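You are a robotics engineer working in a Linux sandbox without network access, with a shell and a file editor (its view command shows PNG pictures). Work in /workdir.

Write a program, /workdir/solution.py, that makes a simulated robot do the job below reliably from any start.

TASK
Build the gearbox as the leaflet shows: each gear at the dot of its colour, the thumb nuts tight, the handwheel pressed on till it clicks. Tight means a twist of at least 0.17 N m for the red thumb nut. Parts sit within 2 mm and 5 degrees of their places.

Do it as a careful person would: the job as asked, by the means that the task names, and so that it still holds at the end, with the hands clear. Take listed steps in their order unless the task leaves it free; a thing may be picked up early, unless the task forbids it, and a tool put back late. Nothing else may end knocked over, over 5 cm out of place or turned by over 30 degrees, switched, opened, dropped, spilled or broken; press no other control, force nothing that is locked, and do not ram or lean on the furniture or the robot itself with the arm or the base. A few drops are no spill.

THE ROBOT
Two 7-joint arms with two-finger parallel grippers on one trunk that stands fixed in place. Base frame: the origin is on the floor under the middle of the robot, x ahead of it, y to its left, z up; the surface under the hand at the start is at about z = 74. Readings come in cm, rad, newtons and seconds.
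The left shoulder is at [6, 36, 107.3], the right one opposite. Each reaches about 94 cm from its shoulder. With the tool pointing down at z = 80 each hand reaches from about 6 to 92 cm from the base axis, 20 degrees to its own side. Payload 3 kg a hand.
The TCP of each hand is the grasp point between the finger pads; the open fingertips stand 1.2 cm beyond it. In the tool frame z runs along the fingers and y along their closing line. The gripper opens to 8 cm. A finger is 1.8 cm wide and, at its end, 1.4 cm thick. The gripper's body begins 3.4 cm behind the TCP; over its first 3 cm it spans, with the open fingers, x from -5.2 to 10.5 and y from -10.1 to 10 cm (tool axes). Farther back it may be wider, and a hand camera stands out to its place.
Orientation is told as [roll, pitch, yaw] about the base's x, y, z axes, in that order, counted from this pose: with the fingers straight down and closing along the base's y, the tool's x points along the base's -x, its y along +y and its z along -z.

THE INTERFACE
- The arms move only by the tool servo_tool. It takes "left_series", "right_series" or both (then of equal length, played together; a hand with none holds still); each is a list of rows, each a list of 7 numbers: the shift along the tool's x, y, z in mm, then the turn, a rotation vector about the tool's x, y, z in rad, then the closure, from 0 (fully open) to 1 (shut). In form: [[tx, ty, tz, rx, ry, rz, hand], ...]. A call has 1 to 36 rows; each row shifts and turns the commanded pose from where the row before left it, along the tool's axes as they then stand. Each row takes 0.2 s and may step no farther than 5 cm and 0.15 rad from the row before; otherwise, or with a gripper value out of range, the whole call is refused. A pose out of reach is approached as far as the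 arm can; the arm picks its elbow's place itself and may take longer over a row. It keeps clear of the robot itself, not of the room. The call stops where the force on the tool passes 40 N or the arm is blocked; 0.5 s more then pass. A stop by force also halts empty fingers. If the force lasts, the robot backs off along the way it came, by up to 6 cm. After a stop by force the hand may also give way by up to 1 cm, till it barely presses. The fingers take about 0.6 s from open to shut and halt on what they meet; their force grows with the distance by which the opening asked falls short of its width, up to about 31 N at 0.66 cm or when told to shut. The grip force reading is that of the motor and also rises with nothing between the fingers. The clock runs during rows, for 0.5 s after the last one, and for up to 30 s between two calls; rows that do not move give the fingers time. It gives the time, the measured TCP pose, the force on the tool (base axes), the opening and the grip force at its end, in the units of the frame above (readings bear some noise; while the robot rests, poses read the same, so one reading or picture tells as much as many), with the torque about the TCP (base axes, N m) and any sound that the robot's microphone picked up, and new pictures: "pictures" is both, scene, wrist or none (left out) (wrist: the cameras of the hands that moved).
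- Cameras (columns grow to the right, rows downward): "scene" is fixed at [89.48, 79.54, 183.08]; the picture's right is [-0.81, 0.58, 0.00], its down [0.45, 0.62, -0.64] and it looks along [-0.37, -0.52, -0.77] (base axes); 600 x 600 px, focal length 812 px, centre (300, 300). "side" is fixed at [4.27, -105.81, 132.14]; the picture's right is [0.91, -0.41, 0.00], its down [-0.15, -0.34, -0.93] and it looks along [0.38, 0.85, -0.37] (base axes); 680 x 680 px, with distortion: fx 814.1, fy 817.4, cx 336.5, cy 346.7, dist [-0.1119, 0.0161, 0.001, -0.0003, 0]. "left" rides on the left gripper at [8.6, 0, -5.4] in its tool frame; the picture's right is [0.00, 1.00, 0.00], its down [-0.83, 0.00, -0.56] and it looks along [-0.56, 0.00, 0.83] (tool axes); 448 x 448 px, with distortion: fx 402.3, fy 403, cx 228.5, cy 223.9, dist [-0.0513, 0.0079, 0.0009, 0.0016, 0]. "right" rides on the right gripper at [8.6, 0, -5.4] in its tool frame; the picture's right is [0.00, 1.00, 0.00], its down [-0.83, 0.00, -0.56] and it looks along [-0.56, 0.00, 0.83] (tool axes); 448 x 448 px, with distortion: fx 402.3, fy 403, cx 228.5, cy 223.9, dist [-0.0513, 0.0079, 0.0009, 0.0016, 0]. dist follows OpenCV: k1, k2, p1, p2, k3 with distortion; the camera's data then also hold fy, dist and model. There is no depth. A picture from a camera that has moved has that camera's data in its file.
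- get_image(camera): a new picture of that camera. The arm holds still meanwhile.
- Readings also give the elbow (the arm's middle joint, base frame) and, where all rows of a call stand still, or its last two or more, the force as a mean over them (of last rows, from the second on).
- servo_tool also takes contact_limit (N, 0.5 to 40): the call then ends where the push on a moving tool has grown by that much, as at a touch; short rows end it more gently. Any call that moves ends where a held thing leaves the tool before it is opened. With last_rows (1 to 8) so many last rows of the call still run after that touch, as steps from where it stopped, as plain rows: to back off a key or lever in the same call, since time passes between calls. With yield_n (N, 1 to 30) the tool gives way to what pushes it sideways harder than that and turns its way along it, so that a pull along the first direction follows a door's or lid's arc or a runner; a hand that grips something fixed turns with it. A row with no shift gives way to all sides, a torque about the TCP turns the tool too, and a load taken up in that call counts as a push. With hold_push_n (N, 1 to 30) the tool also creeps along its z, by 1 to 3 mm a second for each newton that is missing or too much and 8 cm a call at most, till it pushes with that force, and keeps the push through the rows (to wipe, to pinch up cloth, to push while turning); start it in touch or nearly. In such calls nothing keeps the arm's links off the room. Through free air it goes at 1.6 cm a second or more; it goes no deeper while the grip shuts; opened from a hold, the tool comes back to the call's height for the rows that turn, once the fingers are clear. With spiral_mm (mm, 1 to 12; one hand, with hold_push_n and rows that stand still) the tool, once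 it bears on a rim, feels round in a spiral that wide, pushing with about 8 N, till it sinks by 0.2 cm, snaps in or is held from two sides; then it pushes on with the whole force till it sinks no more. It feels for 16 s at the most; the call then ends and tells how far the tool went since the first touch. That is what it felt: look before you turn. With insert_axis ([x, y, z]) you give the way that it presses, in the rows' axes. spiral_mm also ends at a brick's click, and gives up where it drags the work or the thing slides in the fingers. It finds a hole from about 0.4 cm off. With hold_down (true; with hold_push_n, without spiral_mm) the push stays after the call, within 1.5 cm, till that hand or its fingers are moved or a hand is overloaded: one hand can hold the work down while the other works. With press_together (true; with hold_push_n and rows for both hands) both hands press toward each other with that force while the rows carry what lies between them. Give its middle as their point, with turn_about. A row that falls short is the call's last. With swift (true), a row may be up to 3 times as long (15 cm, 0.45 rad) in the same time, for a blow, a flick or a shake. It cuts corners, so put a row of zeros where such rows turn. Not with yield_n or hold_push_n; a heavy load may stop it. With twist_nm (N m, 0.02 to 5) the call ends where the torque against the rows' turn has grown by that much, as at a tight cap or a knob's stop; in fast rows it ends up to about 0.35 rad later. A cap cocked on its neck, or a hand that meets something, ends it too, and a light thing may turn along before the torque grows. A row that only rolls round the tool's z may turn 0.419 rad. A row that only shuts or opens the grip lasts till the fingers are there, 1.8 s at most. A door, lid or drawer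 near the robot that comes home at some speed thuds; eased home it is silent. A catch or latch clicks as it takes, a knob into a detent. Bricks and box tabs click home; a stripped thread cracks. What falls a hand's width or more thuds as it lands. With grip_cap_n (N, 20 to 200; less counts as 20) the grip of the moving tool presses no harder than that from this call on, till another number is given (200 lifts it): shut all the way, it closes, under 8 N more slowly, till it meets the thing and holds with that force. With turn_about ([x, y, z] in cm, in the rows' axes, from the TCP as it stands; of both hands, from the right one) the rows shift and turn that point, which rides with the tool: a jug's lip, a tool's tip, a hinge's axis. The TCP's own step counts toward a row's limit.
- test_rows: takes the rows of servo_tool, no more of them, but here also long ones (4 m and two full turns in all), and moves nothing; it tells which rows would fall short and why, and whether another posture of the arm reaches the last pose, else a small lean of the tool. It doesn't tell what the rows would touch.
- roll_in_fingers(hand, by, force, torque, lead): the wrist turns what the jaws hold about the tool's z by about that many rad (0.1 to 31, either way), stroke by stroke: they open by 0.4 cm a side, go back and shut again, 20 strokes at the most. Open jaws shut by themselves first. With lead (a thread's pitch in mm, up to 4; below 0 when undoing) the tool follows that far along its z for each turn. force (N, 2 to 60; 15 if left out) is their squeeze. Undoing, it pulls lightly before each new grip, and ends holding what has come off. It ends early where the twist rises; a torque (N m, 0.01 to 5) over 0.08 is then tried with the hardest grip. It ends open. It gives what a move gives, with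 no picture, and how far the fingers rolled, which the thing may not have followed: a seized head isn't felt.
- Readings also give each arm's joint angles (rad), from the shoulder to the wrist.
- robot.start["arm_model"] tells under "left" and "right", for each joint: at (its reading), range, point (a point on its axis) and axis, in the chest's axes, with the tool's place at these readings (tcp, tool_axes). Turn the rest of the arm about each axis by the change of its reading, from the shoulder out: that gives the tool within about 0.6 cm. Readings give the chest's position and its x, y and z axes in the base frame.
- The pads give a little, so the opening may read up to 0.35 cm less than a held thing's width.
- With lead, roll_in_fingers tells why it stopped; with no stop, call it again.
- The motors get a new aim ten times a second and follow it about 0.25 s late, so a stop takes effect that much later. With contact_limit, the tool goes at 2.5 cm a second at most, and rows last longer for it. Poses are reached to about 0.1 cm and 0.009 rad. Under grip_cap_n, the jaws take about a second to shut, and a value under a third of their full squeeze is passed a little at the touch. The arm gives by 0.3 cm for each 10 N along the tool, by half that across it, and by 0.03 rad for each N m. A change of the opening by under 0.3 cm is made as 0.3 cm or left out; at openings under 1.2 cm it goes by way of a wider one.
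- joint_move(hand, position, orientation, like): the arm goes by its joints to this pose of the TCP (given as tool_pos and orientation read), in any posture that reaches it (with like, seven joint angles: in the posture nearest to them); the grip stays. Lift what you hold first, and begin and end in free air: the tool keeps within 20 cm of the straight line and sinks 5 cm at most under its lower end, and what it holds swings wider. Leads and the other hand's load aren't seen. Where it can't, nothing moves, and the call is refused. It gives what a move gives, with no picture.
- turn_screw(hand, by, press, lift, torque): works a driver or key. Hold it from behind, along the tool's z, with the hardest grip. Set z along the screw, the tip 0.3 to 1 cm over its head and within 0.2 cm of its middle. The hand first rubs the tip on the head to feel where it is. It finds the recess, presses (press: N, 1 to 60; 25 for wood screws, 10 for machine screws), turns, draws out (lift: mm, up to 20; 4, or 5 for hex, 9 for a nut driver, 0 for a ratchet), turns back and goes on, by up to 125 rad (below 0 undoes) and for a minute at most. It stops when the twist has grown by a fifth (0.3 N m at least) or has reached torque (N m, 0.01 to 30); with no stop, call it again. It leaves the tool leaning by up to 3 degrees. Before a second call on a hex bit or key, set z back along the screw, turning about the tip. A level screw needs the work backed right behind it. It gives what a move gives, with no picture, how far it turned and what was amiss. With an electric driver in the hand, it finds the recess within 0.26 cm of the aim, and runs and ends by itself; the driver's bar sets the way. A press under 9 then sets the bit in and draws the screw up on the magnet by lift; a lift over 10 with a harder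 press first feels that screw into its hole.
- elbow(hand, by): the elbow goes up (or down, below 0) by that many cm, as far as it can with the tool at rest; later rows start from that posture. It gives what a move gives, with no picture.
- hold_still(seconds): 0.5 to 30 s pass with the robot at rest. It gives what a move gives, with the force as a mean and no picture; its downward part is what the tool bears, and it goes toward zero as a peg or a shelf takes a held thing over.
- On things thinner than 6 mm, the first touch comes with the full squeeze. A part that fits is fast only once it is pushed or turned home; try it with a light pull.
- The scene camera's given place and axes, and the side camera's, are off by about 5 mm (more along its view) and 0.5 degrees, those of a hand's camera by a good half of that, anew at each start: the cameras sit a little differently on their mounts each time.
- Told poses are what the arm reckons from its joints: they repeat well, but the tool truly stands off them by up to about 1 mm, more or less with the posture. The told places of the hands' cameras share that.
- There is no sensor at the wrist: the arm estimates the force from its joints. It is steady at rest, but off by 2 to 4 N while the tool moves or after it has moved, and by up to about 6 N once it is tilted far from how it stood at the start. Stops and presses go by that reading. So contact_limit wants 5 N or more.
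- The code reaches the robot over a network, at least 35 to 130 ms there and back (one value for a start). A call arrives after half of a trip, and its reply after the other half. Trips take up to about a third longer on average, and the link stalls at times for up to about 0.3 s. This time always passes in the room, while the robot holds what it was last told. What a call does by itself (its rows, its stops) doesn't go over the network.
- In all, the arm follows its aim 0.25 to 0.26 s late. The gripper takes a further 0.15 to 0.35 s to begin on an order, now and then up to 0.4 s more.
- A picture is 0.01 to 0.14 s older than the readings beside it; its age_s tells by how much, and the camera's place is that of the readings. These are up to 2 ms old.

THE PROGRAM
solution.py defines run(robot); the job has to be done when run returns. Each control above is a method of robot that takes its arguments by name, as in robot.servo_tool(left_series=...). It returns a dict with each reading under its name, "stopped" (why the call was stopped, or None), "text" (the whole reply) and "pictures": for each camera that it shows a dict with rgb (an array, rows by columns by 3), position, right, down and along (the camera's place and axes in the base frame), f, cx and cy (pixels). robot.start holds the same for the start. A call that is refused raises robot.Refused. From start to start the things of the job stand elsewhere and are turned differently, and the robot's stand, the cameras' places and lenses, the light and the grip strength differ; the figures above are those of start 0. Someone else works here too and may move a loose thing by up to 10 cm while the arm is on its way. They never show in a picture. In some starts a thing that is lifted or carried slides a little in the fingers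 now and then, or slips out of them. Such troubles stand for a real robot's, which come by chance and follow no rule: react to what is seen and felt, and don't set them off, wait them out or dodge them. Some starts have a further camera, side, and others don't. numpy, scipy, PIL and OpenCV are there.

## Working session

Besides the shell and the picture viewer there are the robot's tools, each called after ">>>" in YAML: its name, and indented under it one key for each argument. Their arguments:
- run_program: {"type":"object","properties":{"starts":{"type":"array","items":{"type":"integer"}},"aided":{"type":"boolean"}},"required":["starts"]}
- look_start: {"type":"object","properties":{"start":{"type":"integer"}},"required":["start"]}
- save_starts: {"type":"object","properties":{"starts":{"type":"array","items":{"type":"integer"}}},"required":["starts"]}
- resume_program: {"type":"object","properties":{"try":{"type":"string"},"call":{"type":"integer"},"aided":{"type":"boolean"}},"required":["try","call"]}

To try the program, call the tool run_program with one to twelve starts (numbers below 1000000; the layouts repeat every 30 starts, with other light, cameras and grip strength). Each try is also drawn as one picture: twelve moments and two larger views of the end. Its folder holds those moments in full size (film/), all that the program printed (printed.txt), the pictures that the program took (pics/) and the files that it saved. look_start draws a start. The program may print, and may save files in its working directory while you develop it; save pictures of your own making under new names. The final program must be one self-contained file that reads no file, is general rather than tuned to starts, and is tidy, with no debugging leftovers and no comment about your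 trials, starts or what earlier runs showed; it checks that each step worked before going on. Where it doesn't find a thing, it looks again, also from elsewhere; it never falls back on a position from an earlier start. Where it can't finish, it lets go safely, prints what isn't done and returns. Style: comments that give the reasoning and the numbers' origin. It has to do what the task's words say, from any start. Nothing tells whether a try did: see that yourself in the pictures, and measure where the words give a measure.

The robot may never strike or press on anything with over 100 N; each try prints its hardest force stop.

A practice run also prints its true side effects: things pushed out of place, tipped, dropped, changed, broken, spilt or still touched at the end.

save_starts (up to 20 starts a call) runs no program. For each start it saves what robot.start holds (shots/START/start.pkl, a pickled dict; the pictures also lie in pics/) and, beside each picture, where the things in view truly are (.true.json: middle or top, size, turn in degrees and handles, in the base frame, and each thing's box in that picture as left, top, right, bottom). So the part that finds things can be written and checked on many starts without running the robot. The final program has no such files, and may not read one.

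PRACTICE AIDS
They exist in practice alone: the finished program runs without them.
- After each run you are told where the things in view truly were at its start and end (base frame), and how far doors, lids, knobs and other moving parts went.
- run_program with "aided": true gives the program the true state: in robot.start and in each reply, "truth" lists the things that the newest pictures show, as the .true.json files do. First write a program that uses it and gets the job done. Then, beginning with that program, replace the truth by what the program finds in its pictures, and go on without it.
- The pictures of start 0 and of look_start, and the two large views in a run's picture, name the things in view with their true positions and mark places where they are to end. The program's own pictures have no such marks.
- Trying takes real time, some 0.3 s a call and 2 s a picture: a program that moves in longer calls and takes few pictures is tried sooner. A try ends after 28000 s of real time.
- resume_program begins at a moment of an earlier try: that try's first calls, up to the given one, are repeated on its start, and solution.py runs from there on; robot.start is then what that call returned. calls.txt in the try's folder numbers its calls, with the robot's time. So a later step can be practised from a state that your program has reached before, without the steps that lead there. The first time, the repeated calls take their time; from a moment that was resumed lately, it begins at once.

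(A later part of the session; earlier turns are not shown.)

View /workdir/v/scene_0.png

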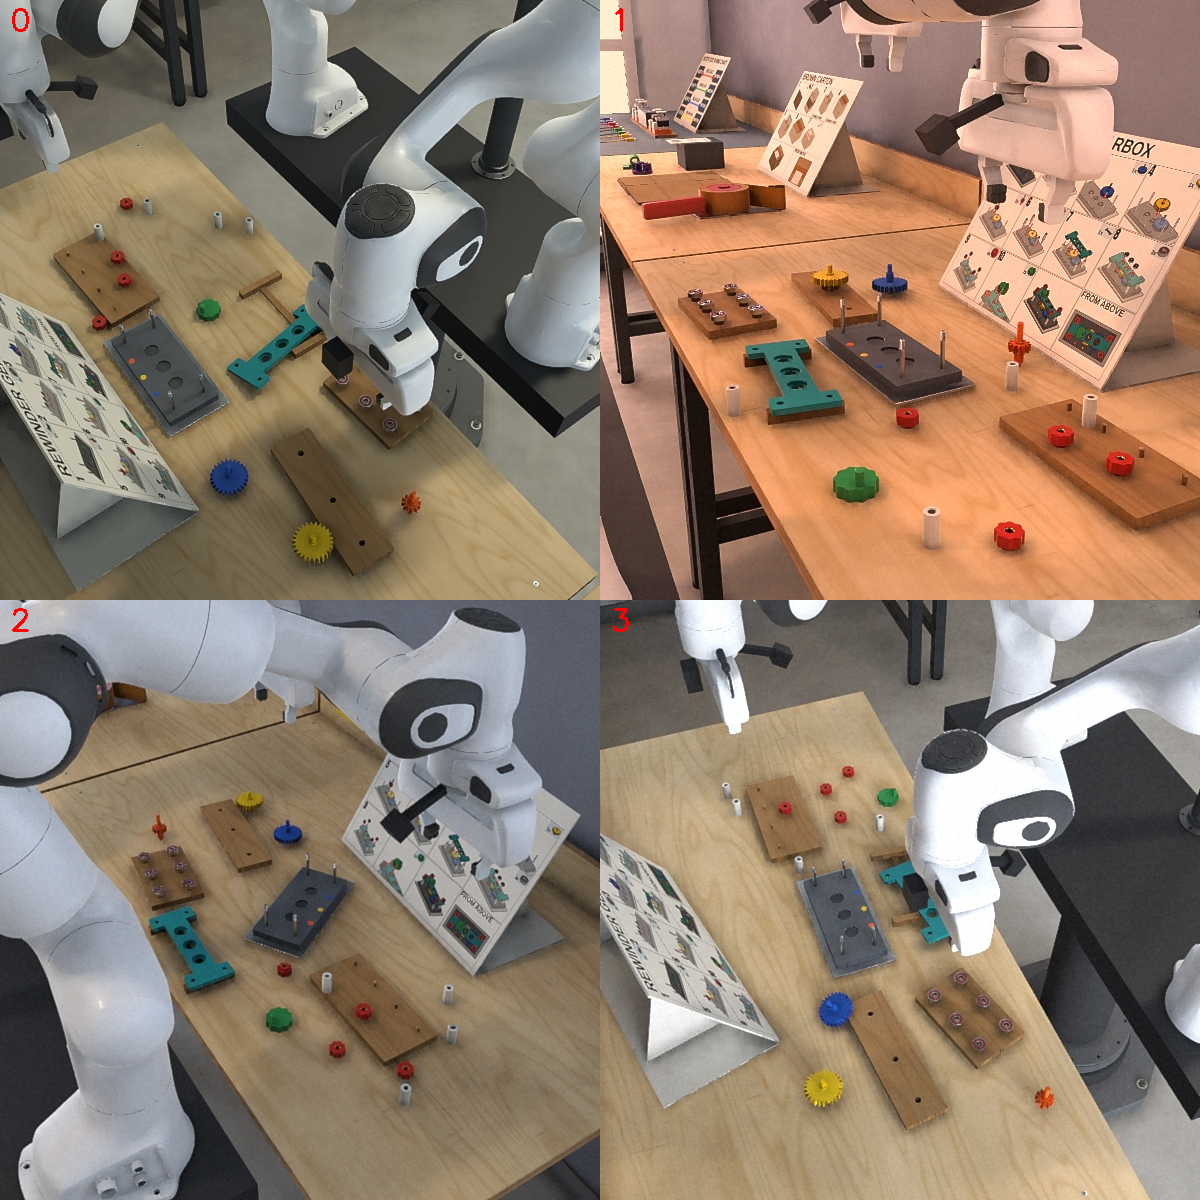

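View /workdir/v/scene_1.png

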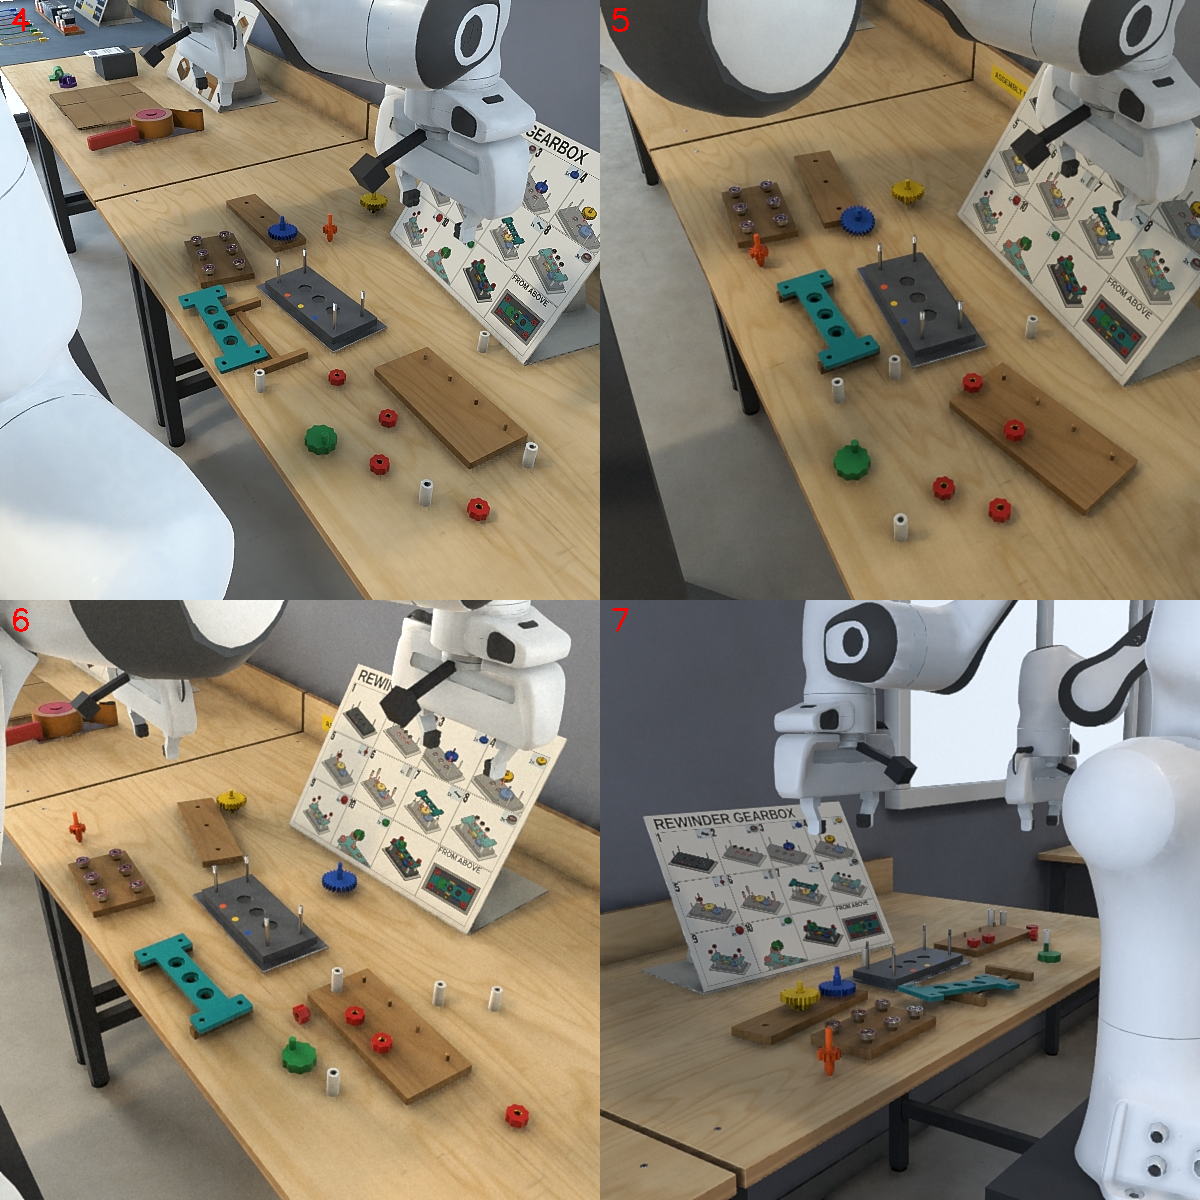

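View /workdir/v/scene_2.png

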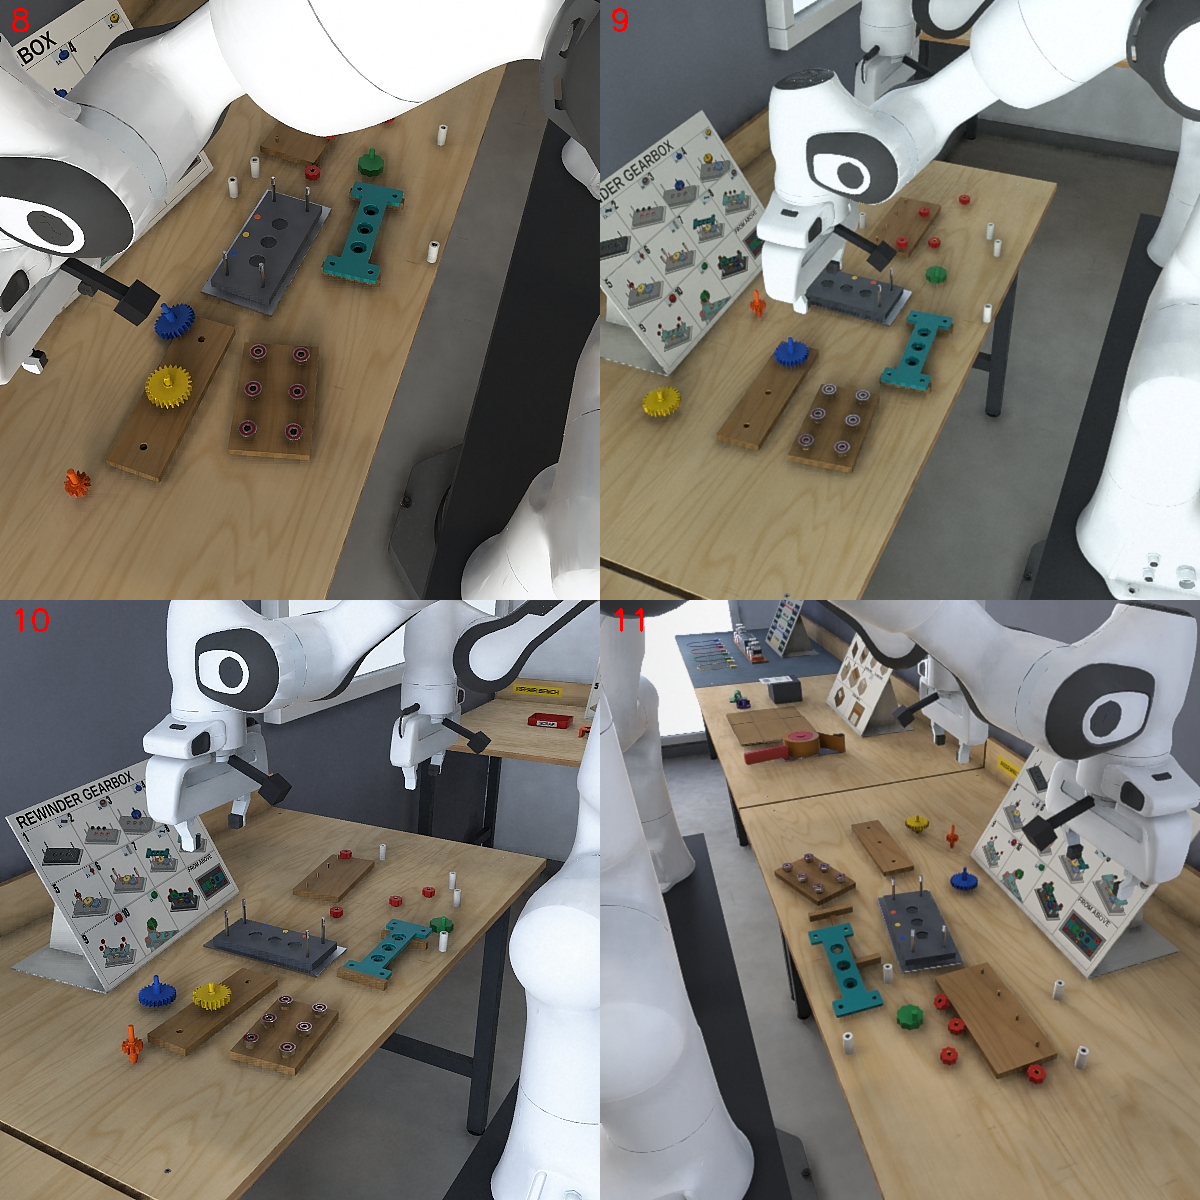

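View /workdir/v/scene_3.png

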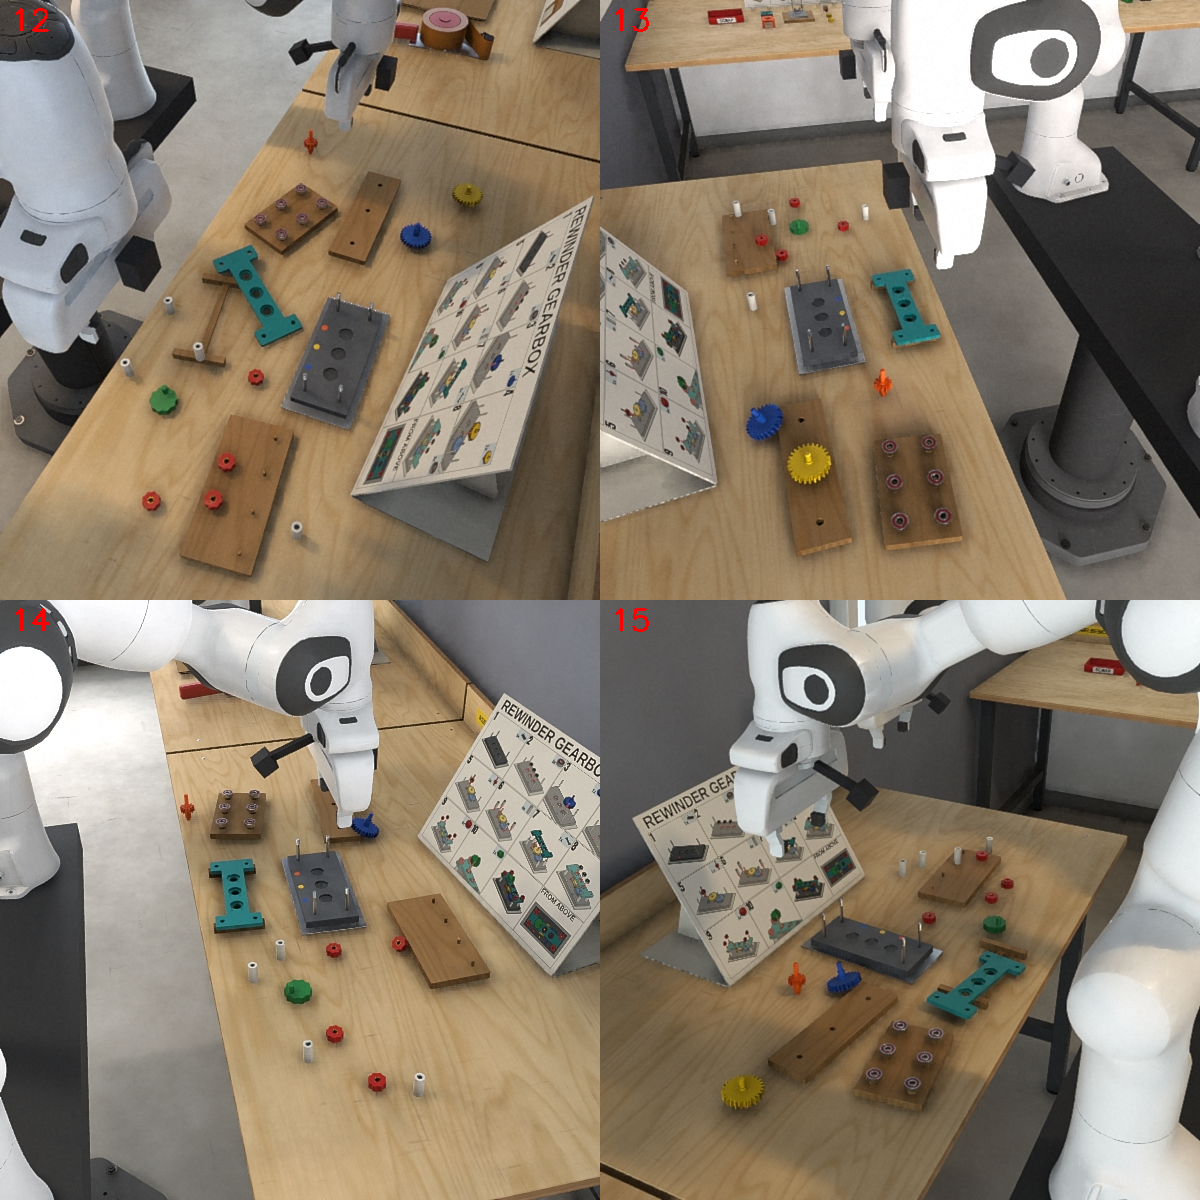

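```bash
cd /workdir; python3 -c "
import json,glob
for s in range(32):
    seen={}
    for c in ['scene','side','left','right']:
        t=json.load(open(f'shots/{s}/pics/000_{c}.true.json'))['things']
        for x in t: seen[(x['name'],tuple(x['centre']))]=x
    o=[]
    for (n,c),x in seen.items():
        if n=='ball bearing': continue
        ab={'gearbox base':'B','orange pinion':'O','yellow double gear':'Y','blue output gear':'U','white spacer':'s','teal top plate':'P','red thumb nut':'n'}.get(n,n)
        o.append(f\"{ab}({c[0]:.0f},{c[1]:.0f},{x['foot_top_z'][0]}\"+(f\",y{x['yaw']:.0f}\" if ab in 'BP' else '')+(f\",T{x['tilt']}\" if x['tilt'] else '')+')')
    print(s,' '.join(o))
"
```

```text
0 B(63,6,74.0,y90) O(46,47,74.0) Y(61,44,74.0) U(65,28,74.0) s(47,-28,74.0) s(34,-13,74.0) s(38,-18,74.0) s(58,-26,75.4) P(44,13,74.0,y-169,T14) n(67,-9,74.0)
1 B(48,-5,74.0,y-86) O(63,-12,74.0) Y(50,21,74.8) U(60,20,74.0) s(36,-39,74.0) s(28,-10,74.0) s(59,-30,75.4) s(58,-17,74.0) P(35,-6,75.4,y-96) n(43,-20,74.0)
2 B(48,-7,74.0,y32) O(36,26,74.0) Y(56,25,74.0) U(57,12,74.0) s(52,-44,74.0) s(56,-37,74.0) s(40,-49,74.0) s(41,-27,75.4) P(27,-7,75.4,y-93) n(38,-19,74.0,T180)
3 B(55,-1,74.0,y-90) O(39,42,74.0) Y(68,29,74.0) U(62,16,72.8,T22) s(67,-38,74.0) s(66,-33,74.0) s(59,-15,74.0) s(42,-20,74.0) P(41,0,74.4,y-83,T5) n(48,-24,74.0)
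4 B(52,11,74.0,y-85) O(66,29,74.0) Y(79,35,74.0) U(58,33,74.8) s(58,-30,74.0) s(35,-2,74.0) s(43,-29,74.0) s(68,-11,74.0) P(36,13,74.0,y88,T6) n(45,-6,74.0)
5 B(56,2,74.0,y-95) O(39,21,74.0) Y(66,26,74.0) U(56,24,72.9,T21) s(47,-8,74.0) s(39,-9,74.0) s(67,-10,74.0) s(38,-29,74.0) P(43,5,75.4,y-89) n(54,-15,75.4)
6 B(58,12,74.0,y-93) O(45,49,74.0) Y(72,44,74.0) U(73,12,74.0) s(73,-21,74.0) s(48,-21,74.0) s(68,-16,74.0) s(57,-8,75.4) P(43,4,75.4,y-89) n(51,-9,73.5,T90)
7 B(60,-2,74.0,y-92) O(44,38,74.0) Y(60,25,74.8) U(60,17,74.8) s(64,-37,75.4) s(69,-1,74.0) s(49,-32,74.0) s(64,-42,74.0) P(46,4,74.5,y-106,T5) n(58,-19,75.4)
8 B(50,0,74.0,y87) O(56,42,74.0) Y(51,28,74.8) U(56,18,72.7,T23) s(27,-6,74.0) s(58,-14,74.0) s(59,-8,74.0) s(32,-31,74.0) P(38,-7,75.4,y-86) n(49,-16,74.0)
9 B(63,2,74.0,y-1) O(75,13,74.0) Y(76,40,74.0) U(63,22,74.8) s(37,-1,74.0) s(70,-21,74.0) s(44,-28,74.0) s(41,-22,74.0) P(45,12,75.4,y-84) n(59,-16,75.4)
10 B(63,5,74.0,y2) O(61,42,74.0) Y(59,27,74.8) U(68,28,74.0) s(39,-10,74.0) s(66,-42,74.0) s(43,-28,74.0) s(47,-36,74.0) P(45,-3,74.5,y-90,T4) n(60,-12,74.0)
11 B(48,-4,74.0,y-99) O(67,21,74.0) Y(63,30,74.0) U(63,6,74.0) s(62,-28,74.0) s(39,-14,74.0) s(58,-40,74.0) s(29,-25,74.0) P(33,-10,74.0,y-91,T8) n(45,-23,73.4,T43)
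12 B(73,-10,74.0,y-88) O(51,35,74.0) Y(84,32,74.0) U(78,19,74.0) s(77,-37,74.0) s(44,-24,74.0) s(44,-11,74.0) s(54,-18,75.4) P(56,-3,74.0,y-38,T7) n(63,-18,74.0)
13 B(63,1,74.0,y-88) O(56,19,74.0) Y(68,31,74.8) U(74,21,72.9,T21) s(69,-33,74.0) s(76,-35,75.4) s(50,-30,74.0) s(74,-6,74.0) P(48,1,75.4,y-88) n(68,-20,74.0)
14 B(58,16,74.0,y-92) O(38,45,74.0) Y(72,43,74.0) U(70,32,72.8,T21) s(47,1,74.0) s(47,-20,74.0) s(60,-29,74.0) s(42,-3,74.0) P(43,17,75.4,y-94) n(56,-0,74.0)
15 B(55,4,74.0,y-4) O(60,19,74.0) Y(53,43,74.0) U(54,15,72.7,T21) s(62,-23,74.0) s(50,-40,74.0) s(60,-28,74.0) s(53,-30,75.4) P(35,6,74.5,y81,T4) n(50,-9,74.0)
16 B(58,9,74.0,y-23) O(48,54,74.0) Y(66,35,74.0) U(56,24,74.8) s(66,-11,74.0) s(42,-5,74.0) s(34,-11,74.0) s(44,-23,74.0) P(39,8,75.4,y-81) n(53,-5,74.0)
17 B(49,4,74.0,y82) O(31,19,74.0) Y(67,34,74.0) U(49,25,74.8) s(61,-15,74.0) s(61,-22,74.0) s(43,-30,74.0) s(63,-9,74.0) P(34,-1,75.4,y-94) n(52,-12,73.5,T90)
18 B(59,15,74.0,y76) O(44,22,74.0) Y(62,50,74.0) U(62,36,74.0) s(41,2,74.0) s(48,-28,74.0) s(61,-2,74.0) s(29,-3,74.0) P(34,10,74.5,y-97,T4) n(48,3,74.0)
19 B(53,11,74.0,y-91) O(63,13,74.0) Y(70,39,74.0) U(61,30,73.0,T22) s(40,-15,74.0) s(68,13,74.0) s(67,-8,74.0) s(52,-6,74.0) P(40,5,74.5,y-98,T4) n(43,-11,74.0)
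20 B(53,6,74.0,y-89) O(66,4,74.0) Y(57,36,74.8) U(72,25,74.0) s(63,-1,74.0) s(63,-22,75.4) s(52,-37,74.0) s(39,-22,74.0) P(37,8,75.4,y-90) n(52,-6,73.8,T161)
21 B(54,1,74.0,y-179) O(39,50,74.0) Y(59,42,74.0) U(62,18,74.0) s(34,-7,74.0) s(41,9,74.0) s(44,-12,74.0) s(41,-9,74.0) P(31,16,74.0,y-84,T9) n(54,-13,75.4)
22 B(57,12,74.0,y-90) O(41,46,74.0) Y(72,37,71.6,T41) U(74,22,74.0) s(78,-15,75.4) s(68,12,74.0) s(70,-32,74.0) s(58,-35,74.0) P(40,14,74.0,y92,T7) n(51,-7,74.0)
23 B(52,14,74.0,y-94) O(55,57,74.0) Y(68,42,74.0) U(62,34,74.0) s(38,-13,74.0) s(33,-13,74.0) s(61,-9,74.0) s(40,13,74.0) P(31,18,75.4,y-89) n(39,2,74.0)
24 B(62,10,74.0,y-79) O(41,50,74.0) Y(71,42,74.0) U(60,32,74.8) s(42,-11,74.0) s(53,-27,74.0) s(72,-11,74.0) s(47,-24,74.0) P(43,6,74.5,y87,T4) n(63,-13,75.4)
25 B(61,2,74.0,y-92) O(52,37,74.0) Y(68,27,74.8) U(68,18,74.8) s(39,-6,74.0) s(52,-27,74.0) s(64,-20,75.4) s(68,-39,74.0) P(46,1,75.4,y-98) n(56,-15,74.0)
26 B(58,7,74.0,y-96) O(65,24,74.0) Y(76,32,74.0) U(67,37,74.0) s(39,-25,74.0) s(38,-13,74.0) s(64,-16,74.0) s(33,-16,74.0) P(38,10,75.4,y-91) n(53,-9,75.4)
27 B(56,-3,74.0,y-101) O(41,37,73.4,T90) Y(62,36,74.0) U(58,23,72.7,T21) s(49,-36,74.0) s(67,2,74.0) s(66,-6,74.0) s(66,-18,74.0) P(42,5,75.4,y-95) n(45,-18,74.0)
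28 B(64,11,74.0,y-89) O(79,50,74.0) Y(68,37,74.8) U(78,23,74.0) s(51,-4,74.0) s(78,-8,74.0) s(73,6,74.0) s(72,-28,74.0) P(50,15,75.4,y-106) n(67,-4,75.4)
29 B(63,7,74.0,y-85) O(76,0,74.0) Y(73,34,74.0) U(63,27,74.8) s(46,-9,74.0) s(60,-36,74.0) s(72,-21,74.0) s(70,-11,74.0) P(46,4,75.4,y-66) n(60,-11,74.0)
30 B(63,6,74.0,y90) O(46,47,74.0) Y(61,44,74.0) U(65,28,74.0) s(47,-28,74.0) s(34,-13,74.0) s(38,-18,74.0) s(58,-26,75.4) P(44,13,74.0,y-169,T14) n(67,-9,74.0)
31 B(48,-5,74.0,y-86) O(63,-12,74.0) Y(50,21,74.8) U(60,20,74.0) s(36,-39,74.0) s(28,-10,74.0) s(59,-30,75.4) s(58,-17,74.0) P(35,-6,75.4,y-96) n(43,-20,74.0)
```

View /workdir/v/scene_4.png

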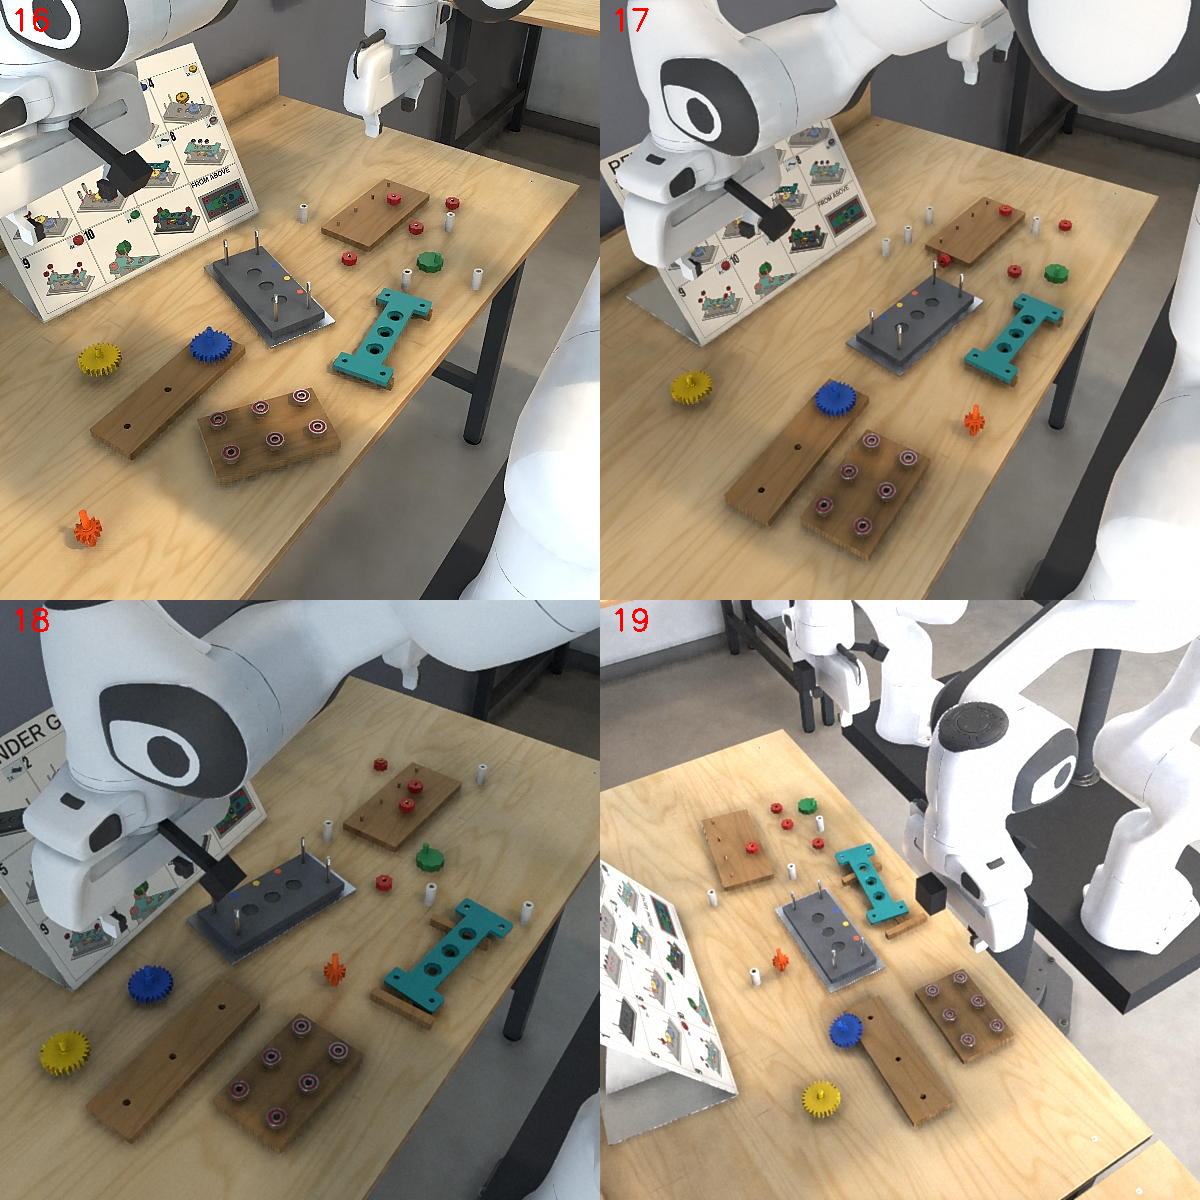

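View /workdir/v/scene_5.png

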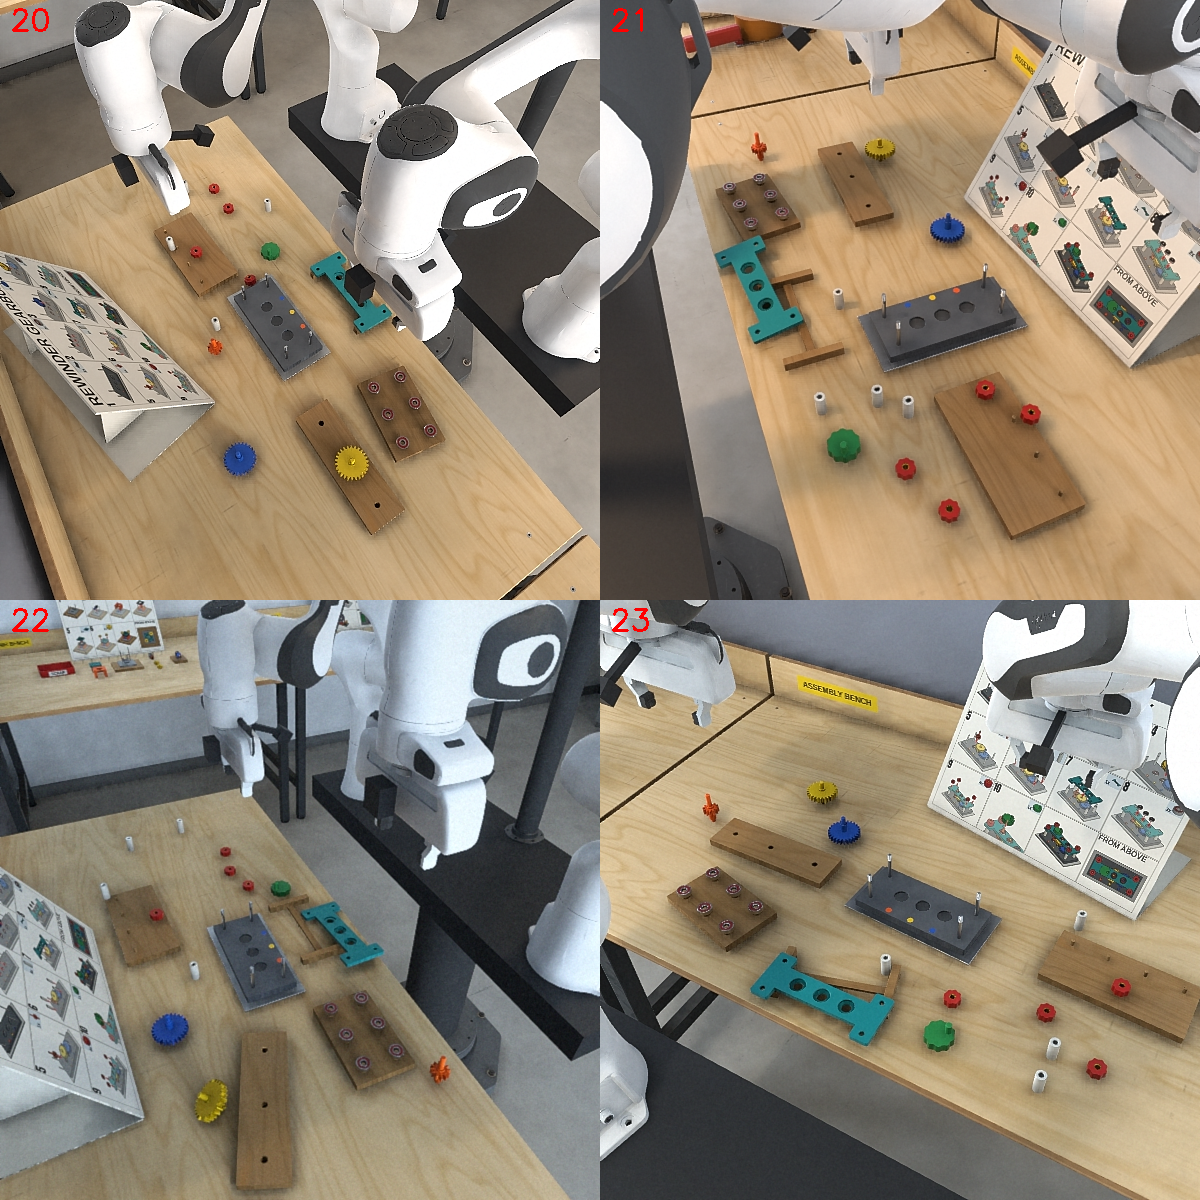

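View /workdir/v/scene_6.png

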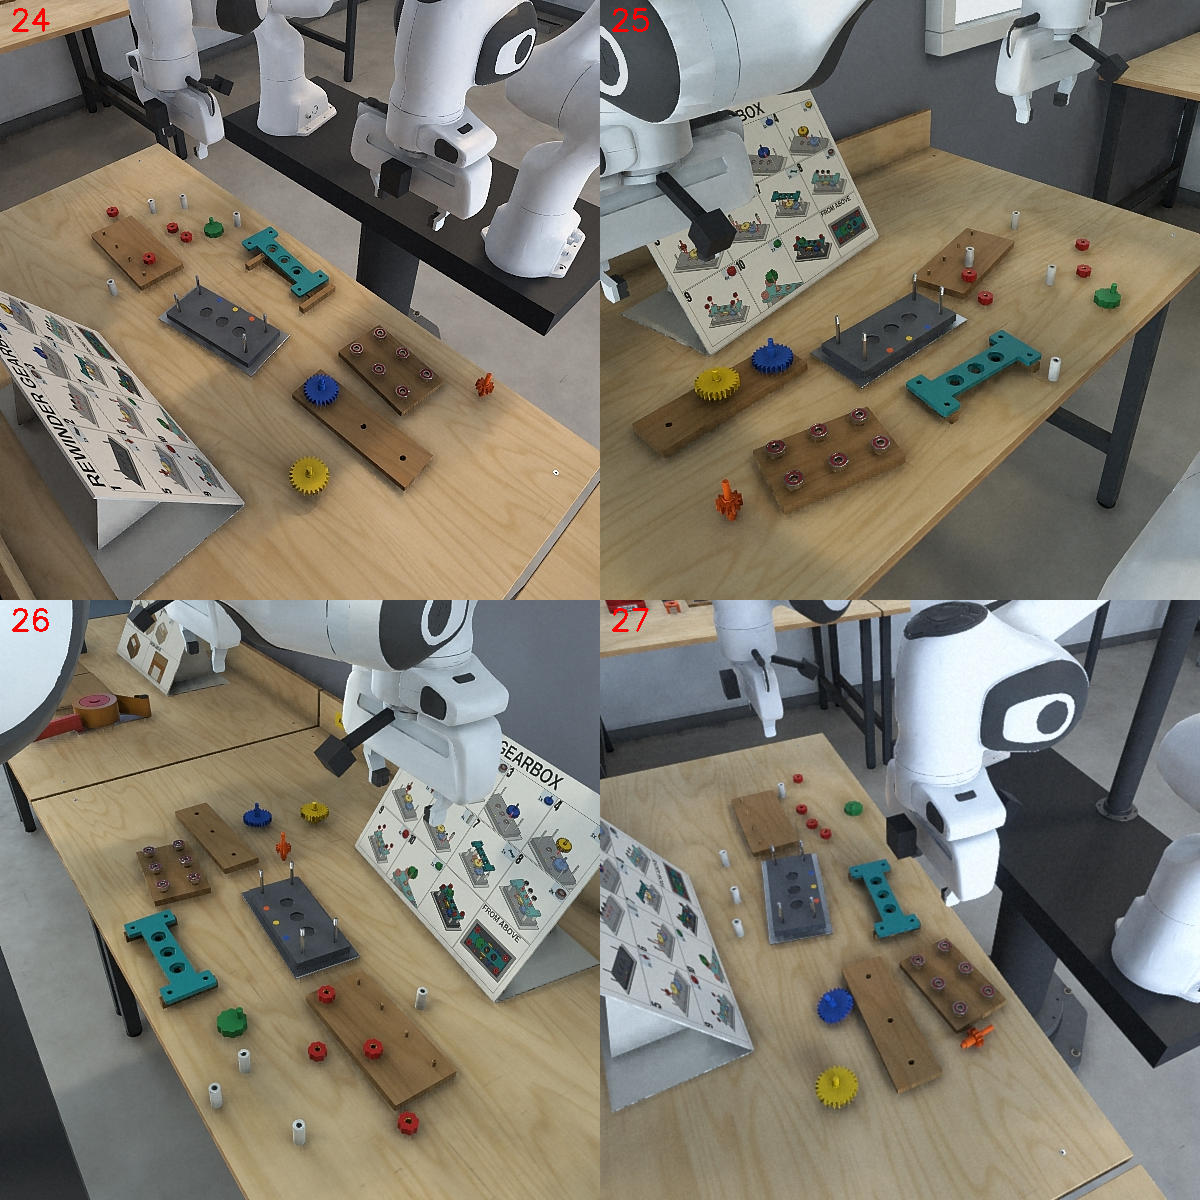

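```bash
cd /workdir; mkdir -p dev; cat > dev/lib0.py <<'EOF'
import numpy as np, cv2, pickle, time, os
from scipy.spatial.transform import Rotation as Rot
R0=np.diag([-1.,1.,-1.])
def R_of(o): return Rot.from_euler('xyz',o).as_matrix()@R0
def o_of(R): return Rot.from_matrix(R@R0).as_euler('xyz')
def Rdown(yaw=0,pitch=0,roll=0): return R_of(np.radians([roll,pitch,yaw]))
class Bot:
    def __init__(s,robot):
        s.r=robot; s.st=robot.start; s.cl={'left':0,'right':0}; s.log=[]
    def pose(s,h): return np.array(s.st[h+'_tool_pos']),R_of(s.st[h+'_orientation'])
    def rows(s,h,p,R,cl=None,step=4.0,rs=0.14):
        p0,Ra=s.pose(h); p=np.array(p,float)
        rv=Rot.from_matrix(Ra.T@R).as_rotvec()
        n=max(1,int(np.ceil(max(np.linalg.norm(p-p0)/step,np.linalg.norm(rv)/rs))))
        cl=s.cl[h] if cl is None else cl
        out=[]
        for i in range(n):
            Ri=Ra@Rot.from_rotvec(rv*i/n).as_matrix()
            out.append(list(10*Ri.T@(p-p0)/n)+list(rv/n)+[cl])
        s.cl[h]=cl
        return out
    def go(s,h,p,R,cl=None,step=4.0,**kw):
        rows=s.rows(h,p,R,cl,step)
        for i in range(0,len(rows),36):
            s.st=s.r.servo_tool(**{h+'_series':rows[i:i+36]},**kw)
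        if s.st['stopped']: print('STOPPED',s.st['stopped'])
        return s.st
    def snap(s,h,tag):
        st=s.r.get_image(camera=h)
        s.log.append((tag,h,{k:v for k,v in st.items()},dict(s.st)))
        return st
    def save(s): pickle.dump(s.log,open('log.pkl','wb'))
EOF
cat dev/lib0.py > solution.py; cat >> solution.py <<'EOF'
def run(robot):
    print(os.getcwd(), os.listdir('.'), [m for m in dir(robot)])
    print(robot.start.get('truth'))
    b=Bot(robot)
    b.go('left',[45,40,105],Rdown(0))
    # leaflet
    for i,(y,z) in enumerate([(8,100),(-3,104),(-3,92),(12,104),(12,92)]):
        if i==0: b.go('right',[66,y,z],Rdown(0,-30))
        else: b.go('right',[76+(z-92)*0.3,y,z],Rdown(0,-30))
        print(b.st['text'])
        st=b.snap('right','leaf%d'%i)
        if i==0: print({k:v for k,v in st.items() if k!='pictures'})
    b.go('right',[60,6,100],Rdown(0,0))
    b.go('right',[63,6,92],Rdown(0,15)); b.snap('right','base')
    b.go('right',[46,12,90],Rdown(0,15)); b.snap('right','plate')
    b.go('right',[50,-3,84],Rdown(0,0)); b.snap('right','wheel')
    b.go('right',[50,-25,100],Rdown(0,0))
    b.go('left',[40,30,84],Rdown(0,0)); b.snap('left','bear')
    b.go('left',[44,47,86],Rdown(0,0)); b.snap('left','pinion')
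    b.go('left',[58,44,86],Rdown(0,0)); b.snap('left','yellow')
    b.go('left',[62,28,86],Rdown(0,0)); b.snap('left','blue')
    b.save()
EOF
```

```text
(no output)
```

>>> run_program:
  starts: [0]
  aided: true

```text
start 0: the program ran to its end; ended at 27 s after 27 calls; force stops 0; side effects: none; picture: runs/003_start0/film.png
truly, at the start (base frame, cm): gearbox base middle [62.8, 5.8, 77.3], turned 90.0 degrees; orange pinion middle [46.1, 47.1, 76.9], turned -65.0 degrees; yellow double gear middle [60.8, 43.7, 76.4], turned 93.0 degrees; blue output gear middle [64.6, 28.2, 76.4], turned 32.0 degrees; ball bearing middle [40.4, 35.5, 76.4], turned -86.0 degrees; ball bearing middle [40.8, 30.1, 76.4], turned -86.0 degrees; ball bearing middle [41.2, 24.7, 76.4], turned -86.0 degrees; ball bearing middle [35.0, 35.1, 76.4], turned -86.0 degrees; ball bearing middle [35.4, 29.7, 76.4], turned -86.0 degrees; ball bearing middle [35.8, 24.3, 76.4], turned -86.0 degrees; white spacer middle [46.8, -28.2, 75.6], turned 173.0 degrees; white spacer middle [34.0, -12.9, 75.6], turned 138.0 degrees; white spacer middle [37.9, -17.5, 75.6], turned 160.0 degrees; white spacer middle [57.8, -26.1, 77.0], turned -140.0 degrees; teal top plate middle [44.5, 12.9, 75.3], turned -169.0 degrees; red thumb nut middle [66.9, -8.8, 74.7], turned 89.0 degrees
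truly, at the end (base frame, cm): gearbox base middle [62.8, 5.8, 77.3], turned 90.0 degrees; orange pinion middle [46.1, 47.1, 76.9], turned -65.0 degrees; yellow double gear middle [60.8, 43.7, 76.4], turned 93.0 degrees; blue output gear middle [64.6, 28.2, 76.4], turned 32.0 degrees; ball bearing middle [40.4, 35.5, 76.4], turned -86.0 degrees; ball bearing middle [40.8, 30.1, 76.4], turned -86.0 degrees; ball bearing middle [41.2, 24.7, 76.4], turned -86.0 degrees; ball bearing middle [35.0, 35.1, 76.4], turned -86.0 degrees; ball bearing middle [35.4, 29.7, 76.4], turned -86.0 degrees; ball bearing middle [35.8, 24.3, 76.4], turned -86.0 degrees; white spacer middle [46.8, -28.2, 75.6], turned 173.0 degrees; white spacer middle [34.0, -12.9, 75.6], turned 138.0 degrees; white spacer middle [37.9, -17.5, 75.6], turned 160.0 degrees; white spacer middle [57.8, -26.1, 77.0], turned -140.0 degrees; teal top plate middle [44.5, 12.9, 75.3], turned -169.0 degrees; red thumb nut middle [66.9, -8.8, 74.7], turned 89.0 degrees
01, 1.0]]
time_s: 6.2
left_tool_pos: [44.98, 39.99, 105.03]
left_orientation: [0.001, 0.002, 0.001]
left_wrist_force: [0.1, 0.6, 0.1]
left_ft_torque: [-0.01, 0.01, 0.13]
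left_grip_width: 7.99
left_grasp_force: 0.0
left_joint angles: [-0.079, -0.454, -0.023, 2.59, -0.012, 1.007, -0.091]
left_elbow: [-0.4, 35.69, 139.3]
right_tool_pos: [76.03, -2.89, 92.06]
right_orientation: [0.004, -0.53, -0.002]
right_wrist_force: [-0.6, 0.2, 1.0]
right_ft_torque: [-0.1, -0.02, -0.02]
right_grip_width: 7.99
right_grasp_force: 0.1
right_joint angles: [0.473, 0.693, -0.035, 1.604, -0.52, 0.41, 0.888]
right_elbow: [29.7, -24.19, 126.29]
right joints allow a turn about the tool's z of: [2.094, -4.887]
chest position: [-0.01, -0.01, 107.3]
chest axes: [[1.0, 0.0, 0.0001], [0.0, 1.0, 0.0], [-0.0001, 0.0, 1.0]]
time_s: 8.2
left_tool_pos: [45.0, 39.99, 105.02]
left_orientation: [0.001, 0.002, 0.001]
left_wrist_force: [0.6, 0.5, 0.2]
left_ft_torque: [-0.01, 0.02, 0.13]
left_grip_width: 7.99
left_grasp_force: 0.0
left_joint angles: [-0.077, -0.454, -0.023, 2.59, -0.012, 1.007, -0.091]
left_elbow: [-0.4, 35.69, 139.3]
right_tool_pos: [79.45, 11.51, 103.43]
right_orientation: [-0.004, -0.518, -0.005]
right_wrist_force: [0.6, -0.4, 0.3]
right_ft_torque: [-0.04, 0.03, 0.03]
right_grip_width: 7.99
right_grasp_force: 0.1
right_joint angles: [0.623, 1.203, 0.03, 0.396, -0.363, 1.138, 0.721]
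right_elbow: [32.2, -16.78, 111.0]
right hand out of reach, approached as far as the arm can: row 5 (row 5: the arm is stretched; short by 0.7 cm and 0.0 rad)
right joints allow a turn about the tool's z of: [1.396, -4.363]
chest position: [0.01, -0.01, 107.3]
chest axes: [[1.0, 0.0, -0.0001], [0.0, 1.0, 0.0], [0.0001, 0.0, 1.0]]
time_s: 10.0
left_tool_pos: [45.0, 39.99, 105.01]
left_orientation: [0.001, 0.002, 0.001]
left_wrist_force: [0.5, 0.7, 0.0]
left_ft_torque: [-0.1, 0.06, 0.17]
left_grip_width: 7.99
left_grasp_force: 0.0
left_joint angles: [-0.077, -0.454, -0.023, 2.59, -0.012, 1.007, -0.091]
left_elbow: [-0.4, 35.69, 139.3]
right_tool_pos: [76.05, 12.03, 92.04]
right_orientation: [-0.003, -0.523, 0.002]
right_wrist_force: [1.1, -2.9, 1.4]
right_ft_torque: [0.07, 0.22, 0.22]
right_grip_width: 7.99
right_grasp_force: 0.1
right_joint angles: [0.635, 0.986, 0.005, 1.066, -0.482, 0.717, 0.944]
right_elbow: [30.8, -17.6, 117.92]
right joints allow a turn about the tool's z of: [1.396, -4.712]
chest position: [0.01, -0.01, 107.3]
chest axes: [[1.0, 0.0, -0.0001], [0.0, 1.0, 0.0], [0.0001, 0.0, 1.0]]
```

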